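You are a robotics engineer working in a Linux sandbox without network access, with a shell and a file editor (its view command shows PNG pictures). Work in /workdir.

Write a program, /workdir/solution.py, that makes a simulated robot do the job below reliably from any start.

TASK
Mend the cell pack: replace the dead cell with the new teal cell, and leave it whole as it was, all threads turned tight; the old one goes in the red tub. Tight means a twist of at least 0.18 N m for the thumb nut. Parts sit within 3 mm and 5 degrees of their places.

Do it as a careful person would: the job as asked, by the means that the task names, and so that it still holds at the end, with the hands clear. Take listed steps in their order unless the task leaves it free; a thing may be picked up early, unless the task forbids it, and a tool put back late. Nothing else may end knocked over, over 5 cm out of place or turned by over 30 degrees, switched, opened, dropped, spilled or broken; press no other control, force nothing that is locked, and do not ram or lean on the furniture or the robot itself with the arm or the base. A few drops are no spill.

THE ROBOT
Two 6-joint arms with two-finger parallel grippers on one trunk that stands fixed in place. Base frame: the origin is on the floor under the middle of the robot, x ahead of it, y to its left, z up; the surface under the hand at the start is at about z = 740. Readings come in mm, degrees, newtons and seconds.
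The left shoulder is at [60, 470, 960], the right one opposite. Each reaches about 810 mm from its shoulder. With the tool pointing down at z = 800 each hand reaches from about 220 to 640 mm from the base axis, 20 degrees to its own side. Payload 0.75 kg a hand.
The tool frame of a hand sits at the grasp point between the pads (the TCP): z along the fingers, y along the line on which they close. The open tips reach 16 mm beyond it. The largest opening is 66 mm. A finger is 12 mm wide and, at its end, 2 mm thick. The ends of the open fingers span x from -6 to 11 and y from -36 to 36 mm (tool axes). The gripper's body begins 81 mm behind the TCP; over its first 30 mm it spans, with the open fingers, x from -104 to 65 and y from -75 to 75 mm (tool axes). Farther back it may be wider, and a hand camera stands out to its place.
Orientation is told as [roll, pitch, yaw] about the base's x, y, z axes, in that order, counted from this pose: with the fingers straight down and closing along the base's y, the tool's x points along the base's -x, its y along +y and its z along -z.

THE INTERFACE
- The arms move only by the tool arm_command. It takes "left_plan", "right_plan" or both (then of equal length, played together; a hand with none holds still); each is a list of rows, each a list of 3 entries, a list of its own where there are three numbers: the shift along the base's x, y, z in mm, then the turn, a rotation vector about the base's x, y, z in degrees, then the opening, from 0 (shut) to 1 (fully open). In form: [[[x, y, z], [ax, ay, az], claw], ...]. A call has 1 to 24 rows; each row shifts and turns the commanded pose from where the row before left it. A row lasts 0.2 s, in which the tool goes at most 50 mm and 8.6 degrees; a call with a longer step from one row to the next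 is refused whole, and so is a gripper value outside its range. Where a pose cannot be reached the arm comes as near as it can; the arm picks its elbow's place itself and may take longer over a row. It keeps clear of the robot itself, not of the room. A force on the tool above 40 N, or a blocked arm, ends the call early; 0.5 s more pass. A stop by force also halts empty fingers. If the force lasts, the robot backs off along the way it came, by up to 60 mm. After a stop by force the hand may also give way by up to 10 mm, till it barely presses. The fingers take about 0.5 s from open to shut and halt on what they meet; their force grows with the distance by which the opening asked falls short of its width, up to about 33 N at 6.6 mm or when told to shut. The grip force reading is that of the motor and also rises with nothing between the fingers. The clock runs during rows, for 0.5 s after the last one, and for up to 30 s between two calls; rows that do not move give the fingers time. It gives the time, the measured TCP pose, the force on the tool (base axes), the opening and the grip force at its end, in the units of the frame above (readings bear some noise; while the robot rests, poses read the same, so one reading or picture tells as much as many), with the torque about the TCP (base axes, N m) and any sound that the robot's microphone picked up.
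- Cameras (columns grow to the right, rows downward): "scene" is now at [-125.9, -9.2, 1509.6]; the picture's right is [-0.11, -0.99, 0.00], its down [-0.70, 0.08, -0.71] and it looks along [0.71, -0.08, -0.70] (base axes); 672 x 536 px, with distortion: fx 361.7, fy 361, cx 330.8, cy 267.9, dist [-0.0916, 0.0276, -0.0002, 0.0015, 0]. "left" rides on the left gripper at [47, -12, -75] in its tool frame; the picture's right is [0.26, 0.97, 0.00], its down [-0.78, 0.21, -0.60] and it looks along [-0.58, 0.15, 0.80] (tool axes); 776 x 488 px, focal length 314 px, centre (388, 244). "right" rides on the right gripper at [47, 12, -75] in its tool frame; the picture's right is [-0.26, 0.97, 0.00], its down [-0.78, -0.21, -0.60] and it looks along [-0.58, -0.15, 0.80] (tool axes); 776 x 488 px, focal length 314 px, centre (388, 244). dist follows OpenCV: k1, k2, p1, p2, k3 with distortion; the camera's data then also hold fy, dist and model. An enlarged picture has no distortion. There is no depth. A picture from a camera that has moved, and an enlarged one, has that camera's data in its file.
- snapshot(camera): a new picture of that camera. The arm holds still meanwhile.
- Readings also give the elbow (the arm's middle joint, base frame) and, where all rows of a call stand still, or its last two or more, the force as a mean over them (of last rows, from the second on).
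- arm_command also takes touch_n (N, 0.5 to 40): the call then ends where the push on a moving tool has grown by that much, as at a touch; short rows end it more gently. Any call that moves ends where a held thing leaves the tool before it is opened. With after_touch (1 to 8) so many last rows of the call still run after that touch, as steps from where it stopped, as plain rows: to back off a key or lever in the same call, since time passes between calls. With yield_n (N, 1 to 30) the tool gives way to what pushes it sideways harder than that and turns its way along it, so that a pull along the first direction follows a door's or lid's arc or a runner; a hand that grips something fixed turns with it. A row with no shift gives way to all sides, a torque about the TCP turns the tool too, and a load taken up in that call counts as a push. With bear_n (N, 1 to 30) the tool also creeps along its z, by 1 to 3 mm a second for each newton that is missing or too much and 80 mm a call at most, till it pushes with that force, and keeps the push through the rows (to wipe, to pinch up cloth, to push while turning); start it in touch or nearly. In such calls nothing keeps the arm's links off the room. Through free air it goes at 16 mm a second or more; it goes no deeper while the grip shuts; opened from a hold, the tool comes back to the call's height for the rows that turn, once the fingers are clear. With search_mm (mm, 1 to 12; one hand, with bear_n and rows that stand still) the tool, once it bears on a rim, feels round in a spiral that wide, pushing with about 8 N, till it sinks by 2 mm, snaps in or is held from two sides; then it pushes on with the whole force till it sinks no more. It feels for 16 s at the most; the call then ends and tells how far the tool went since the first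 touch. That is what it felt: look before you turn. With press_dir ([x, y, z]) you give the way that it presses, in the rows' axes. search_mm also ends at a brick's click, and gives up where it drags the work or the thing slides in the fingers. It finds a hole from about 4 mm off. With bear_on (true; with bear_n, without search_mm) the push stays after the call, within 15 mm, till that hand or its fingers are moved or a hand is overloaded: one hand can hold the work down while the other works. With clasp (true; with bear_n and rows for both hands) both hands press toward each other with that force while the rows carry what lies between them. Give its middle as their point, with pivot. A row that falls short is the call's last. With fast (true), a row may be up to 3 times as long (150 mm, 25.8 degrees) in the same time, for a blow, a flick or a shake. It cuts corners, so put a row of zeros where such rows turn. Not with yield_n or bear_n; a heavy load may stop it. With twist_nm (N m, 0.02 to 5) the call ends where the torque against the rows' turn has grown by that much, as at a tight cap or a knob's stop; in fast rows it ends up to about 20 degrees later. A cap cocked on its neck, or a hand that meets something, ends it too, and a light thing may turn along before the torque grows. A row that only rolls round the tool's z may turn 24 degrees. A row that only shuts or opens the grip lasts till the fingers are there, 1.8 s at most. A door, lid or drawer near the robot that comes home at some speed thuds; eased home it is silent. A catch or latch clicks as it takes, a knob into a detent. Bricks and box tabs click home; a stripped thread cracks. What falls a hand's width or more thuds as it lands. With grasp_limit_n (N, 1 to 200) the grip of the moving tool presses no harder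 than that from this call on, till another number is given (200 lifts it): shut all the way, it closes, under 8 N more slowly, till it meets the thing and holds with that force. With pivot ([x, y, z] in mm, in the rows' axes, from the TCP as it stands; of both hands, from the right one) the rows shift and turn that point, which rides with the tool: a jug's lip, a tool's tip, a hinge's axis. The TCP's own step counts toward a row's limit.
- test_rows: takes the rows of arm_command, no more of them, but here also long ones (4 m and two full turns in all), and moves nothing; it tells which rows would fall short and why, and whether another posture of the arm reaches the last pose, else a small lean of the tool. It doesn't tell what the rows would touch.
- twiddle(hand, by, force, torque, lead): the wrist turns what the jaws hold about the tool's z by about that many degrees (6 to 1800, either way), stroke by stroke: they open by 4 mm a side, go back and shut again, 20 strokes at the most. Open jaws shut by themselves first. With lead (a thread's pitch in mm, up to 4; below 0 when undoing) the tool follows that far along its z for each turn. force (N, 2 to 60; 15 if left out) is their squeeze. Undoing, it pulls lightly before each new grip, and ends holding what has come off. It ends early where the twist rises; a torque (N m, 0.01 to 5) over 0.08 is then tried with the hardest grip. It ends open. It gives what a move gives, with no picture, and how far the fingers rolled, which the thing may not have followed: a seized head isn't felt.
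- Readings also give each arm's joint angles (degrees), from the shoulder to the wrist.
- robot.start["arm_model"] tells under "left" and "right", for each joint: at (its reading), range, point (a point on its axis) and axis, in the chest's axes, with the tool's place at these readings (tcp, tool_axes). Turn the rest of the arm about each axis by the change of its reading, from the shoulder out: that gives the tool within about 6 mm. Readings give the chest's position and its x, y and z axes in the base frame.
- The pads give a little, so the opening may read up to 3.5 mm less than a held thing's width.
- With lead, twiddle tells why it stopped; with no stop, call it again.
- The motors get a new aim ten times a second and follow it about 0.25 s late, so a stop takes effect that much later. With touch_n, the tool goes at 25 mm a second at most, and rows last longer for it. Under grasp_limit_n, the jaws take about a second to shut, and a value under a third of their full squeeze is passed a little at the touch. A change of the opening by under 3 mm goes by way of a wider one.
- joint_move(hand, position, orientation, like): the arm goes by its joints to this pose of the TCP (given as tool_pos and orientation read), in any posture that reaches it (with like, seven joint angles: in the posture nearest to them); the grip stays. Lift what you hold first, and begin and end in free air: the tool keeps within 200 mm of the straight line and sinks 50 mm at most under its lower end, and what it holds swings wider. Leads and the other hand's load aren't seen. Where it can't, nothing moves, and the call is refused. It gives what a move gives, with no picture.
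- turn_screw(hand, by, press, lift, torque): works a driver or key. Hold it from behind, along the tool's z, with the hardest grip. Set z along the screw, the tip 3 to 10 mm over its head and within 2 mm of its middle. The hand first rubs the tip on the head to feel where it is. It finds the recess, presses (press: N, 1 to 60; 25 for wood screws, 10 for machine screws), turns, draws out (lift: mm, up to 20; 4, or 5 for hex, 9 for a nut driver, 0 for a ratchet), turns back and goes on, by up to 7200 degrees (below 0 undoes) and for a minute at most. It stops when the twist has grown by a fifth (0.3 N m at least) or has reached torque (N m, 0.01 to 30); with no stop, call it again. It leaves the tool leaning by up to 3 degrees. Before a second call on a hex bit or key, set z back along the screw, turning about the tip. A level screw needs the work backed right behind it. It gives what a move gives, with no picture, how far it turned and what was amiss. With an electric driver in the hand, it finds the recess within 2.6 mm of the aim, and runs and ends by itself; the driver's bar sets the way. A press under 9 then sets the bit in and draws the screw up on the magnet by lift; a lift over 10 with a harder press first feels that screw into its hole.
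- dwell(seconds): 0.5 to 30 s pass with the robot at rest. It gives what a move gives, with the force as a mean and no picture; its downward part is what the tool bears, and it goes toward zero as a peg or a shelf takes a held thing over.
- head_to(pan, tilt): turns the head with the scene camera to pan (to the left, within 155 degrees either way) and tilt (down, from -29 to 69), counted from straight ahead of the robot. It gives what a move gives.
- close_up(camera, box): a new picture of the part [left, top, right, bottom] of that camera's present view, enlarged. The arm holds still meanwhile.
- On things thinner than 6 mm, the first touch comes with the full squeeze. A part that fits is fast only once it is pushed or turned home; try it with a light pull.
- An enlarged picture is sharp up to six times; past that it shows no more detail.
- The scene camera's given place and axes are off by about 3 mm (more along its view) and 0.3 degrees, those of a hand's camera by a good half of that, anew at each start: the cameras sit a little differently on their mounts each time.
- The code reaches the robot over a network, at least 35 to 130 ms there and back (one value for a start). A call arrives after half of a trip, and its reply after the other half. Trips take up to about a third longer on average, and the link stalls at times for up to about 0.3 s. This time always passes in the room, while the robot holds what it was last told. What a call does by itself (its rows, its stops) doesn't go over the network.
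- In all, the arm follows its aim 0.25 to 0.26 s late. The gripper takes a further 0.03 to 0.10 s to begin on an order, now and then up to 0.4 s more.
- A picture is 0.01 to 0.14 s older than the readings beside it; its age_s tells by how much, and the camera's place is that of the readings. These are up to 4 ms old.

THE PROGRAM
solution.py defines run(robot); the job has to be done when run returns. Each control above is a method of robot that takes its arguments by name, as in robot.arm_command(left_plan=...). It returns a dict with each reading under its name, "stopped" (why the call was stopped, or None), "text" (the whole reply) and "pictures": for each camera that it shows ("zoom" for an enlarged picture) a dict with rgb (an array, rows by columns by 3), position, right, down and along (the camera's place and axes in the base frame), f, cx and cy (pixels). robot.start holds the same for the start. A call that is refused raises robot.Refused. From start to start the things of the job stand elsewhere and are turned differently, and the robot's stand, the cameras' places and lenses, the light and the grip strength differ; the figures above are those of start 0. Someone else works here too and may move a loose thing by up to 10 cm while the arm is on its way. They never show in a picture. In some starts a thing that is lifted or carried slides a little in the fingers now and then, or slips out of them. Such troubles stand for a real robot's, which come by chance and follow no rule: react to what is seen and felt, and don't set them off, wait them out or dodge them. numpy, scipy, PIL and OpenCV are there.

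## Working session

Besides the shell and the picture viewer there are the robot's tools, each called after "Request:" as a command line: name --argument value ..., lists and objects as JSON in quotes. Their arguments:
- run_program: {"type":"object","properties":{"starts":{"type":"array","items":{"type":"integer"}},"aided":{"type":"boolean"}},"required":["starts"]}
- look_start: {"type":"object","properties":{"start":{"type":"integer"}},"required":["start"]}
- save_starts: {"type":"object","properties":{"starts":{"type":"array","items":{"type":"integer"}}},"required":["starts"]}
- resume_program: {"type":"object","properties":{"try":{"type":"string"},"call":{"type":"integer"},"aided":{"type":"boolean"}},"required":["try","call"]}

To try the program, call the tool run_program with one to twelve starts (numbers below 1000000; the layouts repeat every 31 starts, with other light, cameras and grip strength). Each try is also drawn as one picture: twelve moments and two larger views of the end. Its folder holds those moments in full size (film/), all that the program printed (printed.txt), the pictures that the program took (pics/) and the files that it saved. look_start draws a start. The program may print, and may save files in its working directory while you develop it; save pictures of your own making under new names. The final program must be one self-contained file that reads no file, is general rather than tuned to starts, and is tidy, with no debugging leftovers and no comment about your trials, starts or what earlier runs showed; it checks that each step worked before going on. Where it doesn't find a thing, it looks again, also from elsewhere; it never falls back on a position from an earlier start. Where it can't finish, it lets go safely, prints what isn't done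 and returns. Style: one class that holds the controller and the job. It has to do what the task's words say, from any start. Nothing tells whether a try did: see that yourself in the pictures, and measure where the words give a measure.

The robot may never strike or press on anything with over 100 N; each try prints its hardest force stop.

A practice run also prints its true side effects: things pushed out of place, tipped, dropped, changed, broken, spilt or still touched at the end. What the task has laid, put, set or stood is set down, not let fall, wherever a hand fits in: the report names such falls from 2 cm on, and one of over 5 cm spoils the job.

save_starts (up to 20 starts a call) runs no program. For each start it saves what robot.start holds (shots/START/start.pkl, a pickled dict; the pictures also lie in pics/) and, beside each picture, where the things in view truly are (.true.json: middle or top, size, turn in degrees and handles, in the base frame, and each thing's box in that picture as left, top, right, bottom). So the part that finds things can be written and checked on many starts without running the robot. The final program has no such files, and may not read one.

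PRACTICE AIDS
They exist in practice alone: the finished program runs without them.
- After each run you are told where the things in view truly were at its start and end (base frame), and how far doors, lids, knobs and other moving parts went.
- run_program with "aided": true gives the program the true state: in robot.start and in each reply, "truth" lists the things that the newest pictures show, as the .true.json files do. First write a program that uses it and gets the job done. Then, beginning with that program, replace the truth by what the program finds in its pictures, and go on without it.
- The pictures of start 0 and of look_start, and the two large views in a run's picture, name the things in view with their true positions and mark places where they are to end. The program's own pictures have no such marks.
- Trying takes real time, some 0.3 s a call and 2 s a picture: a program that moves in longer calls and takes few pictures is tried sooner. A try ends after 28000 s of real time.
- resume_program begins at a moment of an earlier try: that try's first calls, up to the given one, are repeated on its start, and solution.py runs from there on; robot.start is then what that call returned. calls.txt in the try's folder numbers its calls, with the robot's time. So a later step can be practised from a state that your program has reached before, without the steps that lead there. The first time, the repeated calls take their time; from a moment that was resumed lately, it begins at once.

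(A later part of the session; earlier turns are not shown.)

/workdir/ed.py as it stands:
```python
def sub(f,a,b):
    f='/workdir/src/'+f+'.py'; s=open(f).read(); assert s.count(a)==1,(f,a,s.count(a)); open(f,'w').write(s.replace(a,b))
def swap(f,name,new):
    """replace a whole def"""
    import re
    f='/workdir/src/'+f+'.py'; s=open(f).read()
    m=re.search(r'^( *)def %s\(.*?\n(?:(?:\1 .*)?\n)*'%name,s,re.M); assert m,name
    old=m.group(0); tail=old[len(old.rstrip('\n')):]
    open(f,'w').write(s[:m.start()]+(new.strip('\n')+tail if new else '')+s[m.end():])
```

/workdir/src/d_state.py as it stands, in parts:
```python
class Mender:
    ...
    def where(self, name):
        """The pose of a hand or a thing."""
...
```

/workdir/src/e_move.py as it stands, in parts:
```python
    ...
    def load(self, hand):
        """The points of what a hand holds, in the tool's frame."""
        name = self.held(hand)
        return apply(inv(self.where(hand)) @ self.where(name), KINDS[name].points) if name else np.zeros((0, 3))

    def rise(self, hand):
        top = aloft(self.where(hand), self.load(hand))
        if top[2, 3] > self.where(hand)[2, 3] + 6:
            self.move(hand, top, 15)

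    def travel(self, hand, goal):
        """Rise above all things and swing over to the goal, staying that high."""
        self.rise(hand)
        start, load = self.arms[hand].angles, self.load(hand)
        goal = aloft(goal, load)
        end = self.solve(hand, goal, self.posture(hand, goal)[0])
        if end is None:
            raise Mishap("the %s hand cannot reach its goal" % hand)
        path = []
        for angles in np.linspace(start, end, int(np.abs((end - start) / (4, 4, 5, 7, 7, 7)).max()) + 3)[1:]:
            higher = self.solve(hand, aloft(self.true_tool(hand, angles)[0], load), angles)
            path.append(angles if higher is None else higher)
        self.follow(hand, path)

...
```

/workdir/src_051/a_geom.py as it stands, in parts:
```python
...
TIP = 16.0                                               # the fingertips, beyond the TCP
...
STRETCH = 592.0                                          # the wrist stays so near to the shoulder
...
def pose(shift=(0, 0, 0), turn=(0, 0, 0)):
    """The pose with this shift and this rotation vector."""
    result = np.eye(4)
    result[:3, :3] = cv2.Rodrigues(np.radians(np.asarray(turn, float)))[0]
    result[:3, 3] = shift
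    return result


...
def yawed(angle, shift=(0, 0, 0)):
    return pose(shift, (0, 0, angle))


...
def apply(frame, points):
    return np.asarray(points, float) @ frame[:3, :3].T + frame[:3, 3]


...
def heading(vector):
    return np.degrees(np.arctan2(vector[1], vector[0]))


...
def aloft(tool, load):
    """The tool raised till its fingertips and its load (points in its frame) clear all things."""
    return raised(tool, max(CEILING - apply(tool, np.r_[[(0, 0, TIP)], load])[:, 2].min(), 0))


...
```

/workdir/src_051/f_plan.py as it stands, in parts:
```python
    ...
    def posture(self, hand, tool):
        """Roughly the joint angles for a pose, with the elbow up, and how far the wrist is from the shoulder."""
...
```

```bash
cd /workdir && cat src/a_geom.py; ls runs/051*; cat runs/051*1010*/printed.txt 2>/dev/null | tail -20; cat build.sh final.sh; cat exp.py
```

```text
"""Mend the cell pack: swap its dead cell for the new one and screw it shut again.

The arms' readings are degrees off, so all fine work goes by sight: the outlines of simple
solid models are fitted to the pictures, and one Kalman filter holds the errors of both arms
and all cameras together with the poses of the parts.
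Lengths are in mm and angles in degrees; a pose is a 4 x 4 matrix.
"""
import contextlib
import itertools
from types import SimpleNamespace

import cv2
import numpy as np
from numpy.linalg import inv, norm
from scipy.spatial import cKDTree
from scipy.spatial.transform import Rotation

TABLE = 740.0
HANDS = ("left", "right")
JOINTS = [0, 1, 3, 4, 5, 6]                              # the readings that belong to real joints
SLACK = np.array([0.18, 0.15, 0.48, 0.12, 0.2, 0.2])     # by so much a joint trails its command
SCATTER = np.array([0.1, 0.15, 0.2, 0.12, 0.15, 0.15])   # and by so much it stops at random
REBASED = [4, 4, 4, 0.7, 0.7, 1.5]                       # how roughly the aim is known after a stop
DRIFT = np.array([0.3, 0.3, 0.3, 0.1, 0.1, 0.1])         # what the calibration leaves unexplained
FIT_FLOOR = [0.1, 0.1, 0.1, 0.05, 0.05, 0.05]            # no fit is trusted further than this
NUDGED = [7, 7, 0, 0, 0, 4]                              # so far a thing may be pushed on the table
SLIPPED = [5, 5, 3, 6, 6, 4]                             # and so far it may slide in the fingers
SPAN = 66.0                                              # the jaws' largest opening
WIDE, NARROW = 22, 10                                    # their gape beyond a thing, with and without room
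TIP = 16.0                                               # the fingertips, beyond the TCP
PAD = 2.6                                                # the fingers' middle, along the tool's x
WRIST = 200.0                                            # the wrist, behind the TCP
STRETCH = 592.0                                          # the wrist stays so near to the shoulder
HANDY = 535.0                                            # fine work is done within this reach
CEILING = TABLE + 135                                    # hands and loads travel above this
MAP = np.mgrid[100:900:4, -900:900:4, TABLE:TABLE + 1].reshape(3, -1).T
MAP_SHAPE, MAP_STEP = (200, 450), 4


class Mishap(Exception):
    """A step has gone wrong and may be tried again, once the thing that is lost (if any) has been found."""

    def __init__(self, what, lost=None):
        super().__init__(what)
        self.lost = lost


# ---------------------------------------------------------------- poses

def pose(shift=(0, 0, 0), turn=(0, 0, 0)):
    """The pose with this shift and this rotation vector."""
    result = np.eye(4)
    result[:3, :3] = cv2.Rodrigues(np.radians(np.asarray(turn, float)))[0]
    result[:3, 3] = shift
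    return result


def nudge(six):
    return pose(six[:3], six[3:])


def yawed(angle, shift=(0, 0, 0)):
    return pose(shift, (0, 0, angle))


def gap(to, start):
    """The shift and the rotation vector that lead from one pose to another, in outer axes."""
    turn = Rotation.from_matrix(to[:3, :3] @ start[:3, :3].T).as_rotvec(degrees=True)
    return np.concatenate([to[:3, 3] - start[:3, 3], turn])


def own_gap(to, start):
    """The same in the axes of the starting pose."""
    return gap(inv(start) @ to, np.eye(4))


def apply(frame, points):
    return np.asarray(points, float) @ frame[:3, :3].T + frame[:3, 3]


def raised(frame, height):
    return pose((0, 0, height)) @ frame


def heading(vector):
    return np.degrees(np.arctan2(vector[1], vector[0]))


def tilt(frame):
    return np.degrees(np.arccos(np.clip(frame[2, 2], -1, 1)))


def on_table(frame):
    """The nearest pose that stands level on the table."""
    return yawed(heading(frame[:3, 0]), (*frame[:2, 3], TABLE))


def tool_at(point, yaw, lean=0):
    """The tool pointing down at a point, its fingers leaning toward the heading `yaw`."""
    return yawed(yaw, point) @ pose(turn=(0, 180 - lean, 0))


def aloft(tool, load):
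    """The tool raised till its fingertips and its load (points in its frame) clear all things."""
    return raised(tool, max(CEILING - apply(tool, np.r_[[(0, 0, TIP)], load])[:, 2].min(), 0))


def excess(value, free, unit):
    """A cost that grows as a value goes beyond what is free."""
    return (np.maximum(value - free, 0) / unit) ** 2


def cheapest(options, extra):
    """Of (cost, option) pairs, the least sum of cost and extra(option), with its option."""
    best, choice = np.inf, None
    for cost, option in sorted(options, key=lambda pair: pair[0]):
        if cost > 0.8 * best:
            break
        cost += extra(option)
        if cost < best:
            best, choice = cost, option
    return best, choice

runs/051_start1001:
calls.txt
film
film.png
pics
printed.txt
solution.py

runs/051_start1002:
calls.txt
film
film.png
pics
printed.txt
solution.py

runs/051_start1003:
calls.txt
film
film.png
pics
printed.txt
solution.py

runs/051_start1004:
calls.txt
film
film.png
pics
printed.txt
solution.py

runs/051_start1005:
calls.txt
film
film.png
pics
printed.txt
solution.py

runs/051_start1006:
calls.txt
film
film.png
pics
printed.txt
solution.py

runs/051_start1007:
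calls.txt
film
film.png
pics
printed.txt
solution.py

runs/051_start1008:
calls.txt
film
film.png
pics
printed.txt
solution.py

runs/051_start1009:
calls.txt
film
film.png
pics
printed.txt
solution.py

runs/051_start1010:
calls.txt
film
film.png
pics
printed.txt
solution.py

runs/051_start1011:
calls.txt
film
film.png
pics
printed.txt
solution.py

runs/051_start1012:
calls.txt
film
film.png
pics
printed.txt
solution.py
the left hand cannot reach its goal; trying again
the left hand cannot reach its goal; trying again
the left hand cannot reach its goal; trying again
the left hand cannot reach its goal; trying again
the left hand cannot reach its goal; trying again
the left hand cannot reach its goal; trying again
the left hand cannot reach its goal; trying again
the left hand cannot reach its goal; trying again
Stopped: the left hand cannot reach its goal. Not done: put the pack back; clear the hands.
the left hand cannot reach its goal; trying again
the left hand cannot reach its goal; trying again
the left hand cannot reach its goal; trying again
the left hand cannot reach its goal; trying again
the left hand cannot reach its goal; trying again
the left hand cannot reach its goal; trying again
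the left hand cannot reach its goal; trying again
the left hand cannot reach its goal; trying again
#!/bin/bash
cd /workdir; cat src/[a-w]_*.py src/x_dev.py exp.py > solution.py; python3 -m py_compile solution.py
#!/bin/bash
cd /workdir; cat src/[a-w]_*.py > solution.py; python3 -m py_compile solution.py; wc -l solution.py
def _found():
    find=Dev.find
    def g(self,name):
        try: return find(self,name)
        finally:
            k={'new cell':'teal cell','board':'charge board','cover':'pack cover'}.get(name,'thumb nut' if name in NUTS else name); P=inv(self.where('pack'))
            tr=[(apply(P,t['centre']).round().astype(int).tolist(),round(wrap(t['yaw']-heading(self.where('pack')[:3,0]))),round(t.get('tilt') or 0)) for t in self.robot.truth or [] if t['name']==k]
            if self.main: print('  ! FOUND',self.robot.n,name,name in self.things and (self.things[name].on,apply(P@self.where(name),(0,0,5)).round().astype(int).tolist(),round(heading((P@self.where(name))[:3,0])),round(tilt(self.where(name)))),'true',[t for t in tr if k!='teal cell' or abs(t[0][2]-45)>2 or abs(t[0][1])>3])
    Dev.find=g
_found()
RESUME=None
def experiment(m): job(m)
```

```bash
cd /workdir && tail -30 runs/051_start1010/calls.txt | cut -c1-260; cat src/d_state.py | head -150
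```

```text
446 962.6 s arm_command
447 963.8 s arm_command
448 965.2 s arm_command
449 965.3 s snapshot
450 967.2 s arm_command
451 970.8 s arm_command
452 970.9 s snapshot
453 974.2 s arm_command
454 978.2 s arm_command
455 979.8 s arm_command
456 981.4 s arm_command
457 982.1 s arm_command
458 983.7 s arm_command
459 984.9 s arm_command
460 986.3 s arm_command
461 986.4 s snapshot
462 989.7 s arm_command
463 995.2 s arm_command
464 998.6 s arm_command
465 998.7 s snapshot
466 1003.1 s arm_command
467 1004.5 s arm_command
468 1005.7 s arm_command
469 1005.8 s snapshot
470 1009.7 s arm_command
471 1009.8 s snapshot
472 1011.6 s arm_command
473 1011.7 s snapshot
474 1016.2 s arm_command
475 1017.4 s arm_command

class Mender:
    """The controller and the job."""

    def __init__(self, robot):
        self.robot = robot
        self.reading = robot.start
        self.state, self.doubt, self.slots = np.zeros(0), np.zeros((0, 0)), {}
        self.things = {}
        self.arms = {}
        self.head = None                    # the head camera's latest whole picture
        self.ground = self.unseen = None    # where the table is free, and where it lies hidden
        self.clutter = None                 # what else may stand on it
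        self.reserved = {}                  # the places kept free for the long parts
        self.home = None                    # where the pack was found
        self.main = None                    # the hand that works on the pack
        self.places = {"board": pose((0, 0, 78)), "cover": pose((0, 0, 88)),
                       **{nut: pose((x, 0, 97)) for nut, x in zip(NUTS, POSTS)}}
        self.forget("scene", [4, 4, 6, 0.35, 0.35, 0.35])
        for hand in HANDS:
            self.add_arm(hand)

    # ------------------------------------------------------------ what is known

    def forget(self, key, spread):
        """Make a part of the filter's state unknown to within this spread, adding it if it is new."""
        if key not in self.slots:
            self.slots[key] = np.arange(len(spread)) + len(self.state)
            self.state = np.pad(self.state, (0, len(spread)))
            self.doubt = np.pad(self.doubt, (0, len(spread)))
        slot = self.slots[key]
        self.state[slot] = self.doubt[slot] = self.doubt[:, slot] = 0
        self.loosen(key, spread)

    def covariance(self, key, spread):
        """A thing's spread is given in the base's axes."""
        axes = np.kron(np.eye(2), self.where(key)[:3, :3]) if key in self.things else np.eye(len(spread))
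        return axes.T * np.square(spread) @ axes

    def loosen(self, key, spread):
        """Grow less sure of a part of the state."""
        self.doubt[np.ix_(self.slots[key], self.slots[key])] += self.covariance(key, spread)

    def add_arm(self, hand):
        start = self.robot.start
        model = start["arm_model"][hand]
        chest = pose(start["chest position"])
        chest[:3, :3] = np.array(start["chest axes"]).T
        tool = pose(model["tcp"])
        tool[:3, :3] = Rotation.from_matrix(np.array(model["tool_axes"]).T).as_matrix()
        axes = np.array(model["axis"])[JOINTS] @ chest[:3, :3].T
        zero = np.array(model["at"])[JOINTS]
        self.arms[hand] = arm = SimpleNamespace(
            axes=axes / norm(axes, axis=1, keepdims=True), points=apply(chest, np.array(model["point"])[JOINTS]),
            shoulder=apply(chest, model["point"][1]), limits=np.array(model["range"])[JOINTS],
            zero=zero, tool=chest @ tool, angles=zero, aim=zero, offset=np.zeros(6), claw=1.0,
            unsure=np.diag(np.square([0.5] * 6 + REBASED)),
            sense=-np.sign(axes[0, 2]), sent=raised(tool_at(start[hand + "_tool_pos"], 0), 10),
            mount=inv(self.read_tool(hand)) @ self.camera_pose(start["pictures"][hand]))
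        self.forget((hand, "joints"), [2, 1.5, 2, 4, 3, 3])
        self.forget((hand, "sag"), [0.5, 0.5, 0.3, 0.3])
        self.forget((hand, "stand"), [1, 1, 1.5, 0.2, 0.2, 0.01])
        self.forget((hand, "mount"), [2, 2, 2, 0.2, 0.2, 0.2])
        self.forget((hand, "drift"), DRIFT)
        # The joints' errors turn the hand by degrees, but shift it by millimetres only.
        rates = self.rates(lambda: self.where(hand))[:3]
        shared = self.doubt @ rates.T
        self.doubt -= shared @ inv(rates @ shared + 36 * np.eye(3)) @ shared.T

    def read_tool(self, hand):
        tool = pose(self.reading[hand + "_tool_pos"])
        tool[:3, :3] = Rotation.from_euler("xyz", self.reading[hand + "_orientation"], degrees=True).as_matrix()
        return tool @ pose(turn=(0, 180, 0))

    @staticmethod
    def camera_pose(picture):
        camera = pose(picture["position"])
        axes = np.array([picture["right"], picture["down"], picture["along"]]).T
        camera[:3, :3] = Rotation.from_matrix(axes).as_matrix()
        return camera

    def chain(self, hand, angles):
        """The tool's pose by the robot's own model, and its rates for each joint."""
        arm = self.arms[hand]
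        link, axes, points = np.eye(4), [], []
        for axis, point, angle in zip(arm.axes, arm.points, angles - arm.zero):
            axes.append(link[:3, :3] @ axis)
            points.append(apply(link, point))
            joint = pose(turn=axis * angle)
            joint[:3, 3] = point - joint[:3, :3] @ point
            link = link @ joint
        tool, axes = link @ arm.tool, np.array(axes)
        return tool, np.hstack([np.radians(np.cross(axes, tool[:3, 3] - points)), axes]).T

    def true_tool(self, hand, angles):
        """Where the tool truly is at these readings, and its rates for each joint."""
        errors = {key: self.state[self.slots[hand, key]] for key in ("joints", "sag", "stand", "drift")}
        levers = np.degrees(self.chain(hand, angles)[1][2, 1:5]) / (400, 400, 200, 200)
        tool, rates = self.chain(hand, angles + errors["joints"] + np.r_[0, errors["sag"] * levers, 0])
        shoulder = self.arms[hand].shoulder
        return pose(shoulder) @ nudge(errors["stand"]) @ pose(-shoulder) @ tool @ nudge(errors["drift"]), rates

    def where(self, name):
        """The pose of a hand or a thing."""
        if name is None:
            return np.eye(4)
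        if name in HANDS:
            return self.true_tool(name, self.arms[name].angles)[0]
        thing = self.things[name]
        return self.where(thing.on) @ thing.pose @ nudge(self.state[self.slots[name]])

    def note(self, name, on, place, spread, solids=None):
        """Record that a thing is on the table (None), on the pack or in a hand, at a pose relative to it."""
        self.things[name] = SimpleNamespace(on=on, pose=place, solids=KINDS[name].solids if solids is None else solids)
        self.forget(name, spread)

    def hand_over(self, name, to, spread):
        self.note(name, to, inv(self.where(to)) @ self.where(name), spread)

    def held(self, hand):
        return next((name for name, thing in self.things.items() if thing.on == hand), None)

    def off_place(self, name):
        """How far a part is from its place on the pack."""
        return own_gap(self.where(name), self.where("pack") @ self.places[name])

    def rates(self, measure):
        """How a pose changes, in its own axes, with each number of the state."""
        back, rates = inv(measure()), np.zeros((6, len(self.state)))
        for i in range(len(self.state)):
            self.state[i] += 1e-3
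            change = back @ measure()
            self.state[i] -= 1e-3
            rates[:3, i] = change[:3, 3] * 1e3
            rates[3:, i] = np.degrees([change[2, 1], change[0, 2], change[1, 0]]) * 1e3
        return rates

    # ------------------------------------------------------------ looking

    def look(self, camera, box=None):
        """A picture, made ready for fitting."""
        if box is None:
            picture = self.robot.snapshot(camera=camera)["pictures"][camera]
        else:
            picture = self.robot.close_up(camera=camera, box=[int(side) for side in box])["pictures"]["zoom"]
        return self.make_view(camera, picture)

    def zoom(self, point, width):
        """An enlarged picture from the head, so many mm wide at this point."""
        way = point - self.head["position"]
```

```bash
cd /workdir && cat src/x_dev.py; cat mock.py; ls runs | grep -E "start(18|49|80|111|204|421|390|1010)$"
```

```text
# ======== development hooks
import pickle as _pk, time as _time, os as _os, glob as _glob, traceback as _tb
from PIL import Image as _Im
np.set_printoptions(precision=2, suppress=True, linewidth=200)
def wrap(angle): return (angle + 180) % 360 - 180
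class _Count:
    def __init__(s, r, n=0): s._r = r; s.n = n; s.start = r.start; s.Refused = r.Refused; s.truth = None; s.log = []
    def __getattr__(s, k):
        f = getattr(s._r, k)
        def g(**kw):
            s.n += 1
            if s.n > 1100 or _time.process_time() > 900: raise TimeoutError('dev limit')
            r = f(**kw)
            if r.get('truth'): s.truth = r['truth']
            extra = [l for l in r['text'].split('\n') if not l.startswith(('t:', 'left_', 'right_', 'chest', 'head pan', 'left joints', 'right joints', 'taken', 'stops so far', 'stopped in')) and 'times; it has' not in l]
            if extra or r['stopped']: print('  !', s.n, k, r['stopped'], extra)
            return r
        return g
_fit = fit
_cur = {}
def fit(view, expected, doubt, trace):
    t = _time.process_time(); r = _fit(view, expected, doubt, trace); m = _cur['m']
    if r is None: print('  fit', m.robot.n, view.camera, _cur.get('name'), 'None')
    else: print('  fit', m.robot.n, view.camera, _cur.get('name'), '%.0f %.2f' % (r.merit, r.share), '' if r.doubt is doubt[0] else 'WIDE', own_gap(r.frame, expected).round(1))
    T = r.frame if r else expected; mk = trace(T, 4)
    im = np.clip(view.smooth, 0, 255).astype(np.uint8).copy(); sc = 1
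    if len(mk.points):
        p = pixels(view, apply(T, mk.points)); e, ok = find_edges(view, T, mk, 2.5); d = norm(e - p, axis=1)
        for a, o, dd in zip(p, ok, d): cv2.circle(im, tuple(np.round(a * 16).astype(int)), 12, (0, 255, 0) if o and dd < 1.2 else (255, 0, 255), -1, cv2.LINE_AA, 4)
    _os.makedirs('fits', exist_ok=True); _Im.fromarray(im).save('fits/%04d_%s.jpg' % (m.robot.n, str(_cur.get('name')).replace(' ', '_')), quality=88)
    return r
class Dev(Mender):
    def learn(self, view, name, *a):
        _cur['name'] = name; _cur['m'] = self
        return Mender.learn(self, view, name, *a)
    def dump(self):
        d = {k: v for k, v in self.__dict__.items() if k != 'robot'}
        d['reading'] = {k: v for k, v in d['reading'].items() if k != 'pictures'}
        return d
    def make_view(self, camera, picture):
        _os.makedirs('views', exist_ok=True)
        p = dict(picture); p['rgb'] = cv2.imencode('.png', np.asarray(p['rgb']))[1]
        _pk.dump((camera, p, {k: v for k, v in self.dump().items() if k not in ('head', 'clutter', 'ground')}, self.robot.truth), open('views/%04d.pkl' % self.robot.n, 'wb'))
        return Mender.make_view(self, camera, picture)
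    def mark(self, tag):
        print('MARK', tag, self.robot.n, 't', self.reading['t']); _pk.dump(self.dump(), open('state_%d.pkl' % self.robot.n, 'wb'))
    def command(self, hand, aims, **o):
        r = Mender.command(self, hand, aims, **o); a = self.arms[hand]
        self.robot.log.append((self.robot.n, hand, _cur.get('mode'), len(aims), a.aim.copy(), a.angles.copy(), a.offset.copy()))
        return r
    def settle(self, hand, goal, *a, **k):
        n = self.robot.n; e = gap(goal, self.where(hand)); _cur['mode'] = 'settle'; F = norm(self.reading[hand + '_contact_force'])
        r = Mender.settle(self, hand, goal, *a, **k); _cur['mode'] = None
        print('  settle', n, self.robot.n - n, e[:3].round(1), gap(goal, self.where(hand)).round(1), 'F %.0f %.0f' % (F, norm(self.reading[hand + '_contact_force']))); return r
    def show(self, h, tag=''):
        r = self.reading; T = inv(self.where('pack')) @ self.where(h); a = self.arms[h]
        print(tag, self.robot.n, r['t'], 'in pack', T[:3, 3], 'z', T[:2, 2] * 57.3, 'yaw %.1f' % heading(-T[:3, 0]), 'F', r[h + '_contact_force'], r[h + '_moment'], 'o', r[h + '_opening'], r[h + '_grip_force'], 'lag', self.lag(h))
    def truth(self, *names):
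        for t in self.robot.truth or []:
            if t['name'] in names: print('   truth', t['name'], t.get('centre'), t['yaw'], t.get('tilt'), t.get('foot_top_z'))
    def mark_step(self, i, text):
        self.at = i; self.mark('%d %s' % (i, text))
def _traced(name, fmt):
    f = getattr(Mender, name)
    def g(self, *a, **k):
        t = _time.process_time(); r = f(self, *a, **k)
        s = fmt(self, a, r)
        if s is not None: print(' ', name, self.robot.n, *s, '%.1fs' % (_time.process_time() - t))
        return r
    setattr(Dev, name, g)
def _p(T): return None if T is None else '%s yaw %.0f lean %.0f' % (T[:3, 3].round(), heading(T[:3, 1]) - 90, min(tilt(T), 180 - tilt(T)))
def _inpack(m, h): T = inv(m.where('pack')) @ m.where(h); return T[:3, 3].round(1)
_traced('descend', lambda m, a, r: (a[0], _p(m.where(a[0])), m.arms[a[0]].angles.round()))
_traced('find', lambda m, a, r: (a[0], a[0] in m.things and (m.things[a[0]].on, _p(m.where(a[0])))))
_traced('seize', lambda m, a, r: (m.reading[a[0] + '_opening'], m.reading[a[0] + '_grip_force']))
_traced('best_spot', lambda m, a, r: (a[0], a[1], '%.1f' % r[0], _p(r[1])))
_traced('take_over', lambda m, a, r: (a[0], m.reading[a[0] + '_opening'], m.arms[a[0]].angles.round()))
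_traced('sweep_clear', lambda m, a, r: (_inpack(m, a[0]), _p(m.where(a[0]))))
_traced('best_in_tub', lambda m, a, r: (_p(r),))
_traced('best_for_pack', lambda m, a, r: (gap(r, m.where('pack')).round(),))
_traced('dip', lambda m, a, r: (m.off_place(m.held(a[0]))[:5],))
_traced('rub', lambda m, a, r: (m.off_place(m.held(a[0]))[:5],))
_traced('tealness', lambda m, a, r: ['%d:%.2f' % (len(x), np.median(x) if x else 0) for x in r])
_traced('roll', lambda m, a, r: (_inpack(m, a[0]), 'J6 %.0f' % m.arms[a[0]].angles[5], 'Mz', m.reading[a[0] + '_moment'][2], 'o', m.reading[a[0] + '_opening']))
_traced('move', lambda m, a, r: (m.reading[a[0] + '_contact_force'], gap(a[1][-1], m.where(a[0])).round(1), gap(a[1][-1], a[1][0])[:2].round()) if isinstance(a[1], list) else None)
def job(m, first=0, last=99):
    for i, (text, *step) in enumerate(m.steps()):
        if first <= i < last: m.mark_step(i, text); m.persist(*step)
def run(robot):
    import sys; out=sys.stdout; sys.stdout=open('log.txt','w',buffering=1)
    if RESUME:
        m = Dev.__new__(Dev); d = '/workdir/runs/' + RESUME[0]
        n = min((int(f.split('_')[-1][:-4]) for f in _glob.glob(d + '/state_*.pkl')), key=lambda n: abs(n - RESUME[1]))
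        m.__dict__.update(_pk.load(open(d + '/state_%d.pkl' % n, 'rb'))); m.robot = _Count(robot, RESUME[1])
        if n != RESUME[1]: m.__dict__.update(_pk.load(open(d + '/views/%04d.pkl' % RESUME[1], 'rb'))[2])
        for k, t in m.things.items():
            if k in KINDS: t.solids = KINDS[k].solids
    else:
        m = Dev(_Count(robot))
    try: experiment(m)
    except Exception as e: _tb.print_exc(file=sys.stdout); print('EXC',repr(e),file=out)
    m.mark('end'); _pk.dump(m.robot.log, open('moves.pkl', 'wb')); print('cpu', _time.process_time())
    sys.stdout.close(); sys.stdout=out
"""crude stand-in for the robot, for smoke tests: python3 mock.py START [first last]"""
import sys,os,pickle,json,glob,numpy as np
exec(open('/workdir/solution.py').read())
class Mock:
    class Refused(Exception): pass
    def __init__(s,n):
        s.start=pickle.load(open('/workdir/shots/%d/start.pkl'%n,'rb')); s.w=w=Mender(s); s.t=0; s.n=0; s.hook=lambda s:None
        T=json.load(open(glob.glob('/workdir/shots/%d/pics/*scene*.true.json'%n)[0])); T=T if isinstance(T,list) else T['things']; g=lambda n:[t for t in T if t['name']==n]
        b=g('cell pack base')[0]; c=max(g('teal cell'),key=lambda t:norm(np.array(t['centre'])-b['centre'])); tub=g('reject tub')[0]
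        for k,t in (('pack',b),('tub',tub),('new cell',c)): w.note(k,None,yawed(t['yaw'],t['centre'][:2]+[TABLE]),[0]*6)
        w.places['dead cell']=pose((13,0,13))
        for k,p in w.places.items(): w.note(k,'pack',p,[0]*6)
        w.places['new cell']=pose((13,0,13))
        w.note('good','pack',pose((0,0,13)),[0]*6,row_shape(x for x in SOCKETS if x!=13))
        w.note('sign',None,pose((0,0,TABLE)),[0]*6,np.array([(0,780,-300,0,790,700,220,190,190,190),(0,-900,-2000,0,300,2000,.1,70,80,90),(0,380,520,0,600,900,30,90,120,60)]))
        s.cmd={h:raised(tool_at(s.start[h+'_tool_pos'],0),10) for h in HANDS}; s.open={h:66. for h in HANDS}; s.turns={k:0. for k in NUTS}; s.grip={h:None for h in HANDS}
        s.head=Mender.camera_pose(s.start['pictures']['scene'])
    def reply(s,stopped=None,**pics):
        s.n+=1; s.hook(s); r=dict(s.start,t=s.t,stopped=stopped,text='t:',pictures=pics)
        for h,a in s.w.arms.items():
            T=s.w.where(h); r[h+'_tool_pos']=T[:3,3]; r[h+'_orientation']=Rotation.from_matrix((T@pose(turn=(0,180,0)))[:3,:3]).as_euler('xyz',degrees=True)
            r[h+'_joint angles']=np.insert(a.angles,2,0); r[h+'_opening']=s.open[h]; r[h+'_elbow']=apply(yawed(-a.angles[0]*a.sense,a.shoulder)@pose(turn=(0,a.angles[1]+11,0)),(0,0,308)).tolist()
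        return r
    def release(s,h):
        w=s.w; k=s.grip[h]; s.grip[h]=None
        if k is None or w.things[k].on!=h: return
        if k in w.places and norm(w.off_place(k)[:2])<3 and w.off_place(k)[2]<12:
            w.note(k,'pack',raised(w.places[k],6*(k in NUTS)),[0]*6); s.turns[k]=6.5
        else:
            T=w.where(k); rest=min(KINDS[k].rests,key=lambda r:abs(tilt(r)-tilt(T))); ax=2 if 45<tilt(rest)<135 else 0
            fall=apply(T,KINDS[k].points)[:,2].min()-TABLE
            if fall>15: print('MOCK fall',k,fall)
            w.note(k,None,yawed(heading(T[:3,ax]),(*T[:2,3],TABLE))@rest,[0]*6)
    def arm_command(s,twist_nm=None,fast=False,grasp_limit_n=None,**k):
        (key,rows),=k.items(); h=key[:-5]; w=s.w; a=w.arms[h]; assert 1<=len(rows)<=24
        for sh,tu,c in rows:
            assert norm(sh)<=50*(1+2*fast) and norm(tu)<=8.6*(1+2*fast) and 0<=c<=1,(sh,tu,c); json.dumps([sh,tu,c]); s.t+=.2
            if c*66>s.open[h]+.1: s.release(h)
            if not s.grip[h]:
                for k in KINDS:
                    if k in('tub','pack') or not c*66<KINDS[k].girth<s.open[h]: continue
                    p=apply(inv(w.where(h))@w.where(k),KINDS[k].points); p=p[(np.abs(p[:,0]-2)<6)&(p[:,2]<15.9)&(p[:,2]>-20)&(np.abs(p[:,1])<s.open[h]/2)]
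                    if len(p) and np.ptp(p[:,1])>KINDS[k].girth-6 and (not s.grip[h] or k!='board'):
                        s.grip[h]='pack' if k=='cover' and any(w.things[n].on=='pack' for n in NUTS) else k; g=KINDS[k].girth
                s.open[h]=g if s.grip[h] else c*66; k=s.grip[h]
                if k and not(k in NUTS and w.things[k].on=='pack'): w.hand_over(k,h,[0]*6)
            T=s.cmd[h]; T[:3,:3]=pose(turn=tu)[:3,:3]@T[:3,:3]; T[:3,3]+=sh
            q=w.solve(h,T)
            if q is None: print('MOCK unreachable'); continue
            st,sl=w.trailing(h,q); q=q-st; old=a.angles; z0=w.where(h)[2,3]; a.angles=np.clip(old,q-sl,q+sl); k=s.grip[h]
            if k in NUTS and w.things[k].on=='pack':
                s.turns[k]=min(s.turns[k]+(a.angles[5]-old[5])*a.sense/360,6.5); w.note(k,'pack',raised(w.places[k],max(s.turns[k],0)),[0]*6)
                if s.turns[k]<-.02 and twist_nm: s.turns[k]=0; s.cmd[h]=w.chain(h,a.angles+st)[0]@nudge([2,1,1,.3,.3,1.5]); return s.reply('the torque grew')
                if s.turns[k]>6.39 and w.where(h)[2,3]>z0+1 and not fast: w.hand_over(k,h,[0]*6)
        return s.reply()
    def head_to(s,pan,tilt):
        s.head=yawed(pan,s.head[:3,3])@pose(turn=(0,90+tilt,0))@yawed(-90); return s.reply()
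    def picture(s,cam,f,W,H):
        w=s.w; v=SimpleNamespace(f=f,centre=np.array([W,H])/2-.5); rays=sight_lines(v,np.indices((H,W)).reshape(2,-1).T[:,::-1])
        col=cast([(inv(cam)@w.where(k),t.solids) for k,t in w.things.items()],rays)[1]; col[~col.any(1)]=110
        for k,c in dict(teal=(42,105,97),brown=(85,58,40),orange=(180,102,48)).items(): col[(col==COLOUR[k]).all(1)]=c
        return dict(rgb=cv2.GaussianBlur(col.reshape(H,W,3),(0,0),.6).astype(np.uint8),position=cam[:3,3],right=cam[:3,0],down=cam[:3,1],along=cam[:3,2],f=f,cx=W/2,cy=H/2)
    def snapshot(s,camera):
        return s.reply(**{camera:s.picture(s.head,361,672,536) if camera=='scene' else s.picture(s.w.where(camera)@s.w.arms[camera].mount,314,776,488)})
    def close_up(s,camera,box):
        d=np.r_[(np.array(box[:2])+box[2:])/2-(336,268),361]; R=np.eye(4); R[:3,:3]=Rotation.align_vectors([d/norm(d)],[[0,0,1]])[0].as_matrix()
        return s.reply(zoom=s.picture(s.head@R,norm(d)*672/(box[2]-box[0]),672,536))
if __name__=='__main__':
    import shutil; d='/tmp/mock%s'%sys.argv[1]; shutil.rmtree(d,ignore_errors=True); os.makedirs(d); os.chdir(d)
    r=Mock(int(sys.argv[1].split('_')[0]))
    if len(sys.argv)>2: exec(open('/workdir/'+sys.argv[2]).read())
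    run(r); w=r.w
    print({k:(t.on,round(norm(w.off_place(k)[:3]),1)) for k,t in w.things.items() if k in w.places},(inv(w.where('tub'))@w.where('dead cell'))[:3,3],r.turns)
019_start18
029_start18
030_start18
032_start204
051_start1010
```

```bash
cd /workdir && cat src/b_models.py; ls shots | wc -l; python3 - <<'E'
import json,glob,numpy as np,pickle
for n in sorted(int(d.split('/')[1]) for d in glob.glob('shots/*')):
    T=json.load(open(glob.glob('shots/%d/pics/*scene*.true.json'%n)[0])); T=T if isinstance(T,list) else T['things']
    b=[t for t in T if t['name']=='cell pack base']
    if not b: print(n,'none'); continue
    b=b[0]; c=np.array(b['centre'][:2]); d=[np.linalg.norm(c-(60,s*470)) for s in (1,-1)]
    s=(1,-1)[int(np.argmin(d))]; br=np.degrees(np.arctan2(c[1]-s*470,c[0]-60))
    if min(d)>560: print(n,n%31,c,round(b['yaw']),round(min(d)),'rel yaw',round((b['yaw']-br+90)%180-90))
E
```

```text
# ---------------------------------------------------------------- the parts' shapes
# A solid is a row: round or not, lowest corner, highest corner, colour. A part's origin is the
# middle of its underside; the pack's x runs along the cells and its label lies toward -y.

COLOUR = dict(table=(165, 155, 135), plate=(88, 90, 102), tray=(58, 58, 64), label=(185, 160, 40),
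              black=(42, 42, 44), steel=(135, 135, 135), teal=(30, 125, 120), brown=(85, 50, 30),
              white=(175, 170, 162), brass=(140, 105, 35), blue=(40, 52, 95), orange=(190, 95, 35),
              slot=(115, 60, 30), nut=(50, 50, 54), hole=(15, 15, 15), red=(140, 50, 48),
              wall=(95, 32, 28), stud=(95, 95, 100), vague=(0, 0, 0))
POSTS = (-96.0, 96.0)
SOCKETS = (-65.0, -39.0, -13.0, 13.0, 39.0, 65.0)
STUD_TOP, SPACER_TOP = 108.0, 62.0
THREAD = 6.4     # a nut comes free when it has risen so far
STROKE = 0.91    # it rises so far in one stroke of the wrist
TIGHT = 0.24     # and is done up with this twist, in N m


def block(colour, half_x, half_y, low, high, x=0.0, y=0.0):
    return (0, x - half_x, y - half_y, low, x + half_x, y + half_y, high) + COLOUR[colour]


def drum(colour, radius, low, high, x=0.0):
    return (1, x - radius, -radius, low, x + radius, radius, high) + COLOUR[colour]


def base_shape():
    solids = [block("vague", 117, 41, 0, 5), block("plate", 115.8, 40, 5, 8.4),
              block("plate", 115.1, 39.3, 5, 9.1), block("tray", 84.8, 15.5, 9.1, 13.1),
              block("label", 42, 7.65, 9.1, 9.2, y=-28.85)]
    for x in POSTS:
        solids += [drum("vague", 7, 9.1, 52, x), drum("white", 8, 52, 78, x), drum("vague", 4, 78, 78.05, x),
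                   block("white", 6, 4.5, 52.5, 62, 0.86 * x),
                   drum("stud", 2.95, 78, 105, x), drum("vague", 3, 105, STUD_TOP, x)]
    for x in SOCKETS:
        solids += [drum("black", 12.3, 13.1, 25.1, x), drum("white", 13.6, 52.5, 62, x),
                   drum("vague", 10, 62, 62.05, x)]
    return np.array(solids)


def cell_shape(colour, x=0.0):
    return np.array([drum(colour, 9, 0, 62.9, x), drum(colour, 8.1, 1, 64.1, x), drum("table", 8.3, -0.05, 0, x),
                     drum("white", 6.45, 64.1, 64.2, x), drum("vague", 5.2, 64.2, 65, x)])


def row_shape(sockets):
    return np.concatenate([cell_shape("teal", x) for x in sockets])


def board_shape():
    return np.array([drum("brass", 7.9, 0, 10, x) for x in POSTS]
                    + [drum("vague", 3.8, -0.05, 10.05, x) for x in POSTS]
                    + [block("blue", 87, 14, 2.8, 4.3), block("brass", 87, 7, 0, 2.8), block("vague", 90, 6.9, 1, 2.9)]
                    + [block("steel", 6.3, 7, 4.3, 9.8, x, -8) for x in (22, 52)])


def cover_shape():
    return np.array([drum("orange", 10.8, 0, 9, x) for x in POSTS]
                    + [block("orange", 87.3, 17, 0.9, 7.75), block("orange", 86.5, 16.2, 0.1, 8.55)]
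                    + [block("slot", 1.5, 10, 8.55, 8.6, 9 * i) for i in range(-7, 8)])


def nut_shape():
    return np.array([drum("nut", 6, 0, 4), drum("nut", 12.7, 4, 14.4), drum("hole", 3.15, 14.4, 14.45)])


def tub_shape():
    solids = [block("red", 61, 51, 0, 4)]
    for side, (colour, low, high) in itertools.product((-1, 1), (("wall", 0, 33.8), ("red", 33.8, 33.9))):
        solids += [block(colour, 62, 2, low, high, y=50 * side), block(colour, 2, 52, low, high, 60 * side)]
    return np.array(solids)


def cloud(solids, step=4):
    """Points that fill the solids."""
    points = []
    for solid in np.asarray(solids):
        low, high = solid[1:4], solid[4:7]
        sides = [np.linspace(a, b, int((b - a) / step) + 2) for a, b in zip(low, high)]
        grid = np.stack(np.meshgrid(*sides), -1).reshape(-1, 3)
        inside = norm(grid[:, :2] - (low + high)[:2] / 2, axis=1) < (high - low)[0] / 2 + 1
        points.append(grid[inside] if solid[0] else grid)
    return np.concatenate(points)


def kind(solids, patches, girth=0.0, pinch=0.0, step=180, falls=()):
    """A kind of thing: the patches that give it away (colour, middle, length, width), its width in the jaws,
    which close at a height and at every step round it, and the turns with which it may lie after a fall."""
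    points = cloud(solids)
    rests = [pose()] + [pose(turn=turn) for turn in falls]
    return SimpleNamespace(solids=solids, points=points, patches=patches, girth=girth, pinch=pinch, step=step,
                           rests=[raised(rest, -apply(rest, points)[:, 2].min()) for rest in rests])


def grips(name, leans=(0,), step=None):
    """The tool's poses, in a thing's frame, that grip it with the fingers leaning by these angles."""
    pinch = KINDS[name].pinch
    slope = -1 / 8 if "cell" in name else 1 / 30
    return [tool_at((0, 0, pinch + slope * abs(lean)), yaw, lean) @ pose((-1.5 * ("cell" in name), 0, -10))
            for lean in leans for yaw in range(0, 360, step or KINDS[name].step)]


def off_middle(hold):
    """How far from a thing's upright axis the fingers pinch it."""
    return norm(apply(hold, (0, 0, 10))[:2])


def any_grips(name, lean):
    """The same, with the grips that take a long part off its middle or from below."""
    shifts = [pose((x, 0, 0)) @ face for x in (0, -37, 37, -74, 74) for face in (pose(), FACE_DOWN)]
    return [shift @ grip for shift in (shifts if name in LONG else shifts[:1]) for grip in grips(name, [lean])]


def cell_kind(colour, look):
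    return kind(cell_shape(colour), [(look, (0, 0, 32), 72, 19)], 16.5, 58, 15, [(0, 90, 0)])


END_FOR_END = pose((0, 0, 64), (180, 0, 0))
FACE_DOWN = pose((0, 0, 10), (180, 0, 0))
LONG = ("cover", "board")
NUTS = ("first nut", "second nut")
ROUND = NUTS + ("new cell", "dead cell")
KINDS = {
    "pack": kind(base_shape(), [((178, 105, 53), (0, 0, 95), 195, 40), ((148, 130, 52), (0, -29, 9), 84, 15)],
                 33, 91),
    "tub": kind(tub_shape(), [((125, 50, 45), (0, 0, 18), 140, 125)]),
    "new cell": cell_kind("teal", (42, 100, 92)),
    "dead cell": cell_kind("brown", (85, 58, 40)),
    "board": kind(board_shape(), [((42, 52, 85), (0, 0, 4), 174, 28), ((165, 152, 72), (0, 0, 0), 206, 16),
                                  ((235, 238, 150), (0, 0, 0), 206, 16)],
                  27.3, 4.5, falls=[(180, 0, 0)]),
    "cover": kind(cover_shape(), [((178, 105, 53), (0, 0, 5), 210, 40)], 33, 7.5),
    **dict.fromkeys(NUTS, kind(nut_shape(), [((46, 46, 48), (0, 0, 8), 35, 26)], 24, 9, 30))}

# A finger, with y counted from its gripping edge: its straight outlines, and two hulls round it.
FINGER_LINES = np.array([[(7.97, 2.95, 14), (13.25, 14.4, -12)], [(-2.81, 0.1, 14), (-18.69, 4.57, -30)],
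                         [(6.5, -0.04, 16), (-1, -0.08, 16)]])
FINGER_HULLS = [np.array([(7.6, 0, 16), (7.6, 2.1, 16), (-2.1, 0, 16), (19, 5.5, -38.5), (18.6, 26, -38.5),
                          (-33, 8.5, -70), (-33, 24, -70), (20, 7, -70), (20, 24, -70)]),
                np.array([(x, y, z) for y in (6, 24.5)
                          for x, z in ((19, -38.5), (26.5, -45), (29, -51), (27, -57), (21, -62))])]

FINGER = np.concatenate([np.linspace(a, b, 8) for hull in FINGER_HULLS for a, b in zip(hull, np.roll(hull, 3, 0))])
PALM = np.r_[cloud([block("black", 67, 75, -81, -81, -37)], 8)[::2],
             cloud([block("black", 67, 75, -111, -96, -37), block("black", 16, 30, -100, -68, 52),
                    block("black", 35, 40, -WRIST, -111)], 16)]
JOINT = cloud([drum("black", 40, -35, 35)], 20)


def on_fingers(points, opening):
    """Points of a finger, in the tool's frame, for either finger."""
    return [(points + (0, opening / 2, 0)) * (1, side, 1) for side in (-1, 1)]


def fingers_at(tool, opening):
    return apply(tool, np.concatenate(on_fingers(FINGER, opening)))

31
0 0 [522. 136.] -93 570 rel yaw -57
1 1 [591. 226.] -75 584 rel yaw -50
2 2 [491.  88.] -110 576 rel yaw -68
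15 15 [453.  52.] -89 574 rel yaw -42
18 18 [560. 164.] -124 586 rel yaw 87
27 27 [526. 135.] -70 574 rel yaw -34
```

```bash
cd /workdir && python3 - <<'E'
from ed import *
sub('e_move','''    def rise(self, hand):
        top = aloft(self.where(hand), self.load(hand))
''','''    def above(self, hand, tool):
        """The tool raised above all things; where the arm is too short for that, its wrist leans back."""
        load, tips = self.load(hand), apply(tool, (0, 0, TIP))
        outward = yawed(heading(tips - self.arms[hand].shoulder), tips)
        tops = [aloft(outward @ pose(turn=(0, -lean, 0)) @ inv(outward) @ tool, load) for lean in range(0, 31, 2)]
        return next((top for top in tops if self.posture(hand, top)[1] < STRETCH + 3), tops[0])

    def rise(self, hand):
        top = self.above(hand, self.where(hand))
''')
sub('e_move','''        goal = aloft(goal, load)
''','''        goal = self.above(hand, goal)
''')
E
./build.sh && (OMP_NUM_THREADS=1 python3 mock.py 18 > /tmp/m18.txt 2>&1 & OMP_NUM_THREADS=1 python3 mock.py 1 > /tmp/m1.txt 2>&1; wait); cat /tmp/m18.txt /tmp/m1.txt; grep -E "MARK|trying|Trace" /tmp/mock18/log.txt | tail -8;  grep -E "trying|Trace" /tmp/mock1/log.txt
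```

```text
{'new cell': ('pack', np.float64(0.0)), 'board': ('pack', np.float64(0.0)), 'cover': ('pack', np.float64(0.0)), 'first nut': ('pack', np.float64(0.0)), 'second nut': ('pack', np.float64(0.0)), 'dead cell': (None, np.float64(204.8))} [ 36.5  -22.55   9.  ] {'first nut': 0, 'second nut': 0, 'new cell': 6.5, 'board': 6.5, 'cover': 6.5}
{'new cell': ('pack', np.float64(0.0)), 'board': ('pack', np.float64(0.0)), 'cover': ('pack', np.float64(0.0)), 'first nut': ('pack', np.float64(0.0)), 'second nut': ('pack', np.float64(0.0)), 'dead cell': (None, np.float64(325.4))} [39.77 -1.8   9.  ] {'first nut': 0, 'second nut': 0, 'new cell': 6.5, 'board': 6.5, 'cover': 6.5}
MARK 11 fit the cover 271 t 338.9999999999893
MARK 12 fit the first nut 294 t 357.1999999999883
MARK 13 tighten the first nut 316 t 373.79999999998734
MARK 14 fit the second nut 365 t 454.39999999998275
MARK 15 tighten the second nut 387 t 475.19999999998157
MARK 16 put the pack back 436 t 555.1999999999892
MARK 17 clear the hands 449 t 569.5999999999925
MARK end 450 t 574.1999999999936
```

```bash
cd /workdir && ./final.sh && md5sum solution.py && awk 'length>120' solution.py | wc -l && rm -rf src_052 && cp -r src src_052
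```

```text
1829 solution.py
caed0a0c222a124c6d82299856ab076f  solution.py
0
```

Request:
run_program --starts '[1010]'

```text
start 1010: the program ran to its end; ended at 1019 s after 465 calls; force stops 0; side effects: none; picture: runs/052_start1010/film.png
truly, at the start (base frame, mm): cell pack base middle [560.0, 164.0, 794.0], turned -124.0 degrees; teal cell middle [596.0, 218.0, 785.0], turned -124.0 degrees; teal cell middle [581.0, 196.0, 785.0], turned -124.0 degrees; teal cell middle [567.0, 175.0, 785.0], turned -124.0 degrees; teal cell middle [694.0, -72.0, 772.0], turned -179.0 degrees; teal cell middle [538.0, 132.0, 785.0], turned -124.0 degrees; teal cell middle [523.0, 110.0, 785.0], turned -124.0 degrees; cell spacer middle [560.0, 164.0, 805.0], turned -124.0 degrees; charge board middle [559.0, 164.0, 823.0], turned -124.0 degrees; pack cover middle [560.0, 164.0, 832.0], turned -124.0 degrees; thumb nut middle [613.0, 243.0, 844.0], turned -124.0 degrees; thumb nut middle [506.0, 84.0, 844.0], turned -124.0 degrees; dead cell middle [552.0, 153.0, 785.0], turned -124.0 degrees; red tub top [510.0, -36.0, 744.0], turned 10.0 degrees; reject tub middle [510.0, -36.0, 757.0], turned 10.0 degrees; turbine casing middle [462.0, 475.0, 762.0], turned -180.0 degrees
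truly, at the end (base frame, mm): cell pack base middle [560.0, 164.0, 794.0], turned -124.0 degrees; teal cell middle [596.0, 218.0, 785.0], turned -124.0 degrees; teal cell middle [581.0, 197.0, 785.0], turned -124.0 degrees; teal cell middle [567.0, 175.0, 785.0], turned -124.0 degrees; teal cell middle [553.0, 153.0, 785.0], turned 112.0 degrees; teal cell middle [538.0, 132.0, 785.0], turned -124.0 degrees; teal cell middle [524.0, 110.0, 785.0], turned -124.0 degrees; cell spacer middle [560.0, 164.0, 805.0], turned -124.0 degrees; charge board middle [560.0, 164.0, 823.0], turned -124.0 degrees; pack cover middle [560.0, 164.0, 832.0], turned -124.0 degrees; thumb nut middle [613.0, 244.0, 844.0], turned 106.0 degrees; thumb nut middle [507.0, 85.0, 844.0], turned 108.0 degrees; dead cell middle [530.0, -47.0, 753.0], turned 72.0 degrees; red tub top [510.0, -36.0, 744.0], turned 10.0 degrees; spacer ring middle [437.0, 582.0, 760.0], turned -90.0 degrees; turbine casing middle [462.0, 475.0, 762.0], turned -180.0 degrees
The pack is mended.
```

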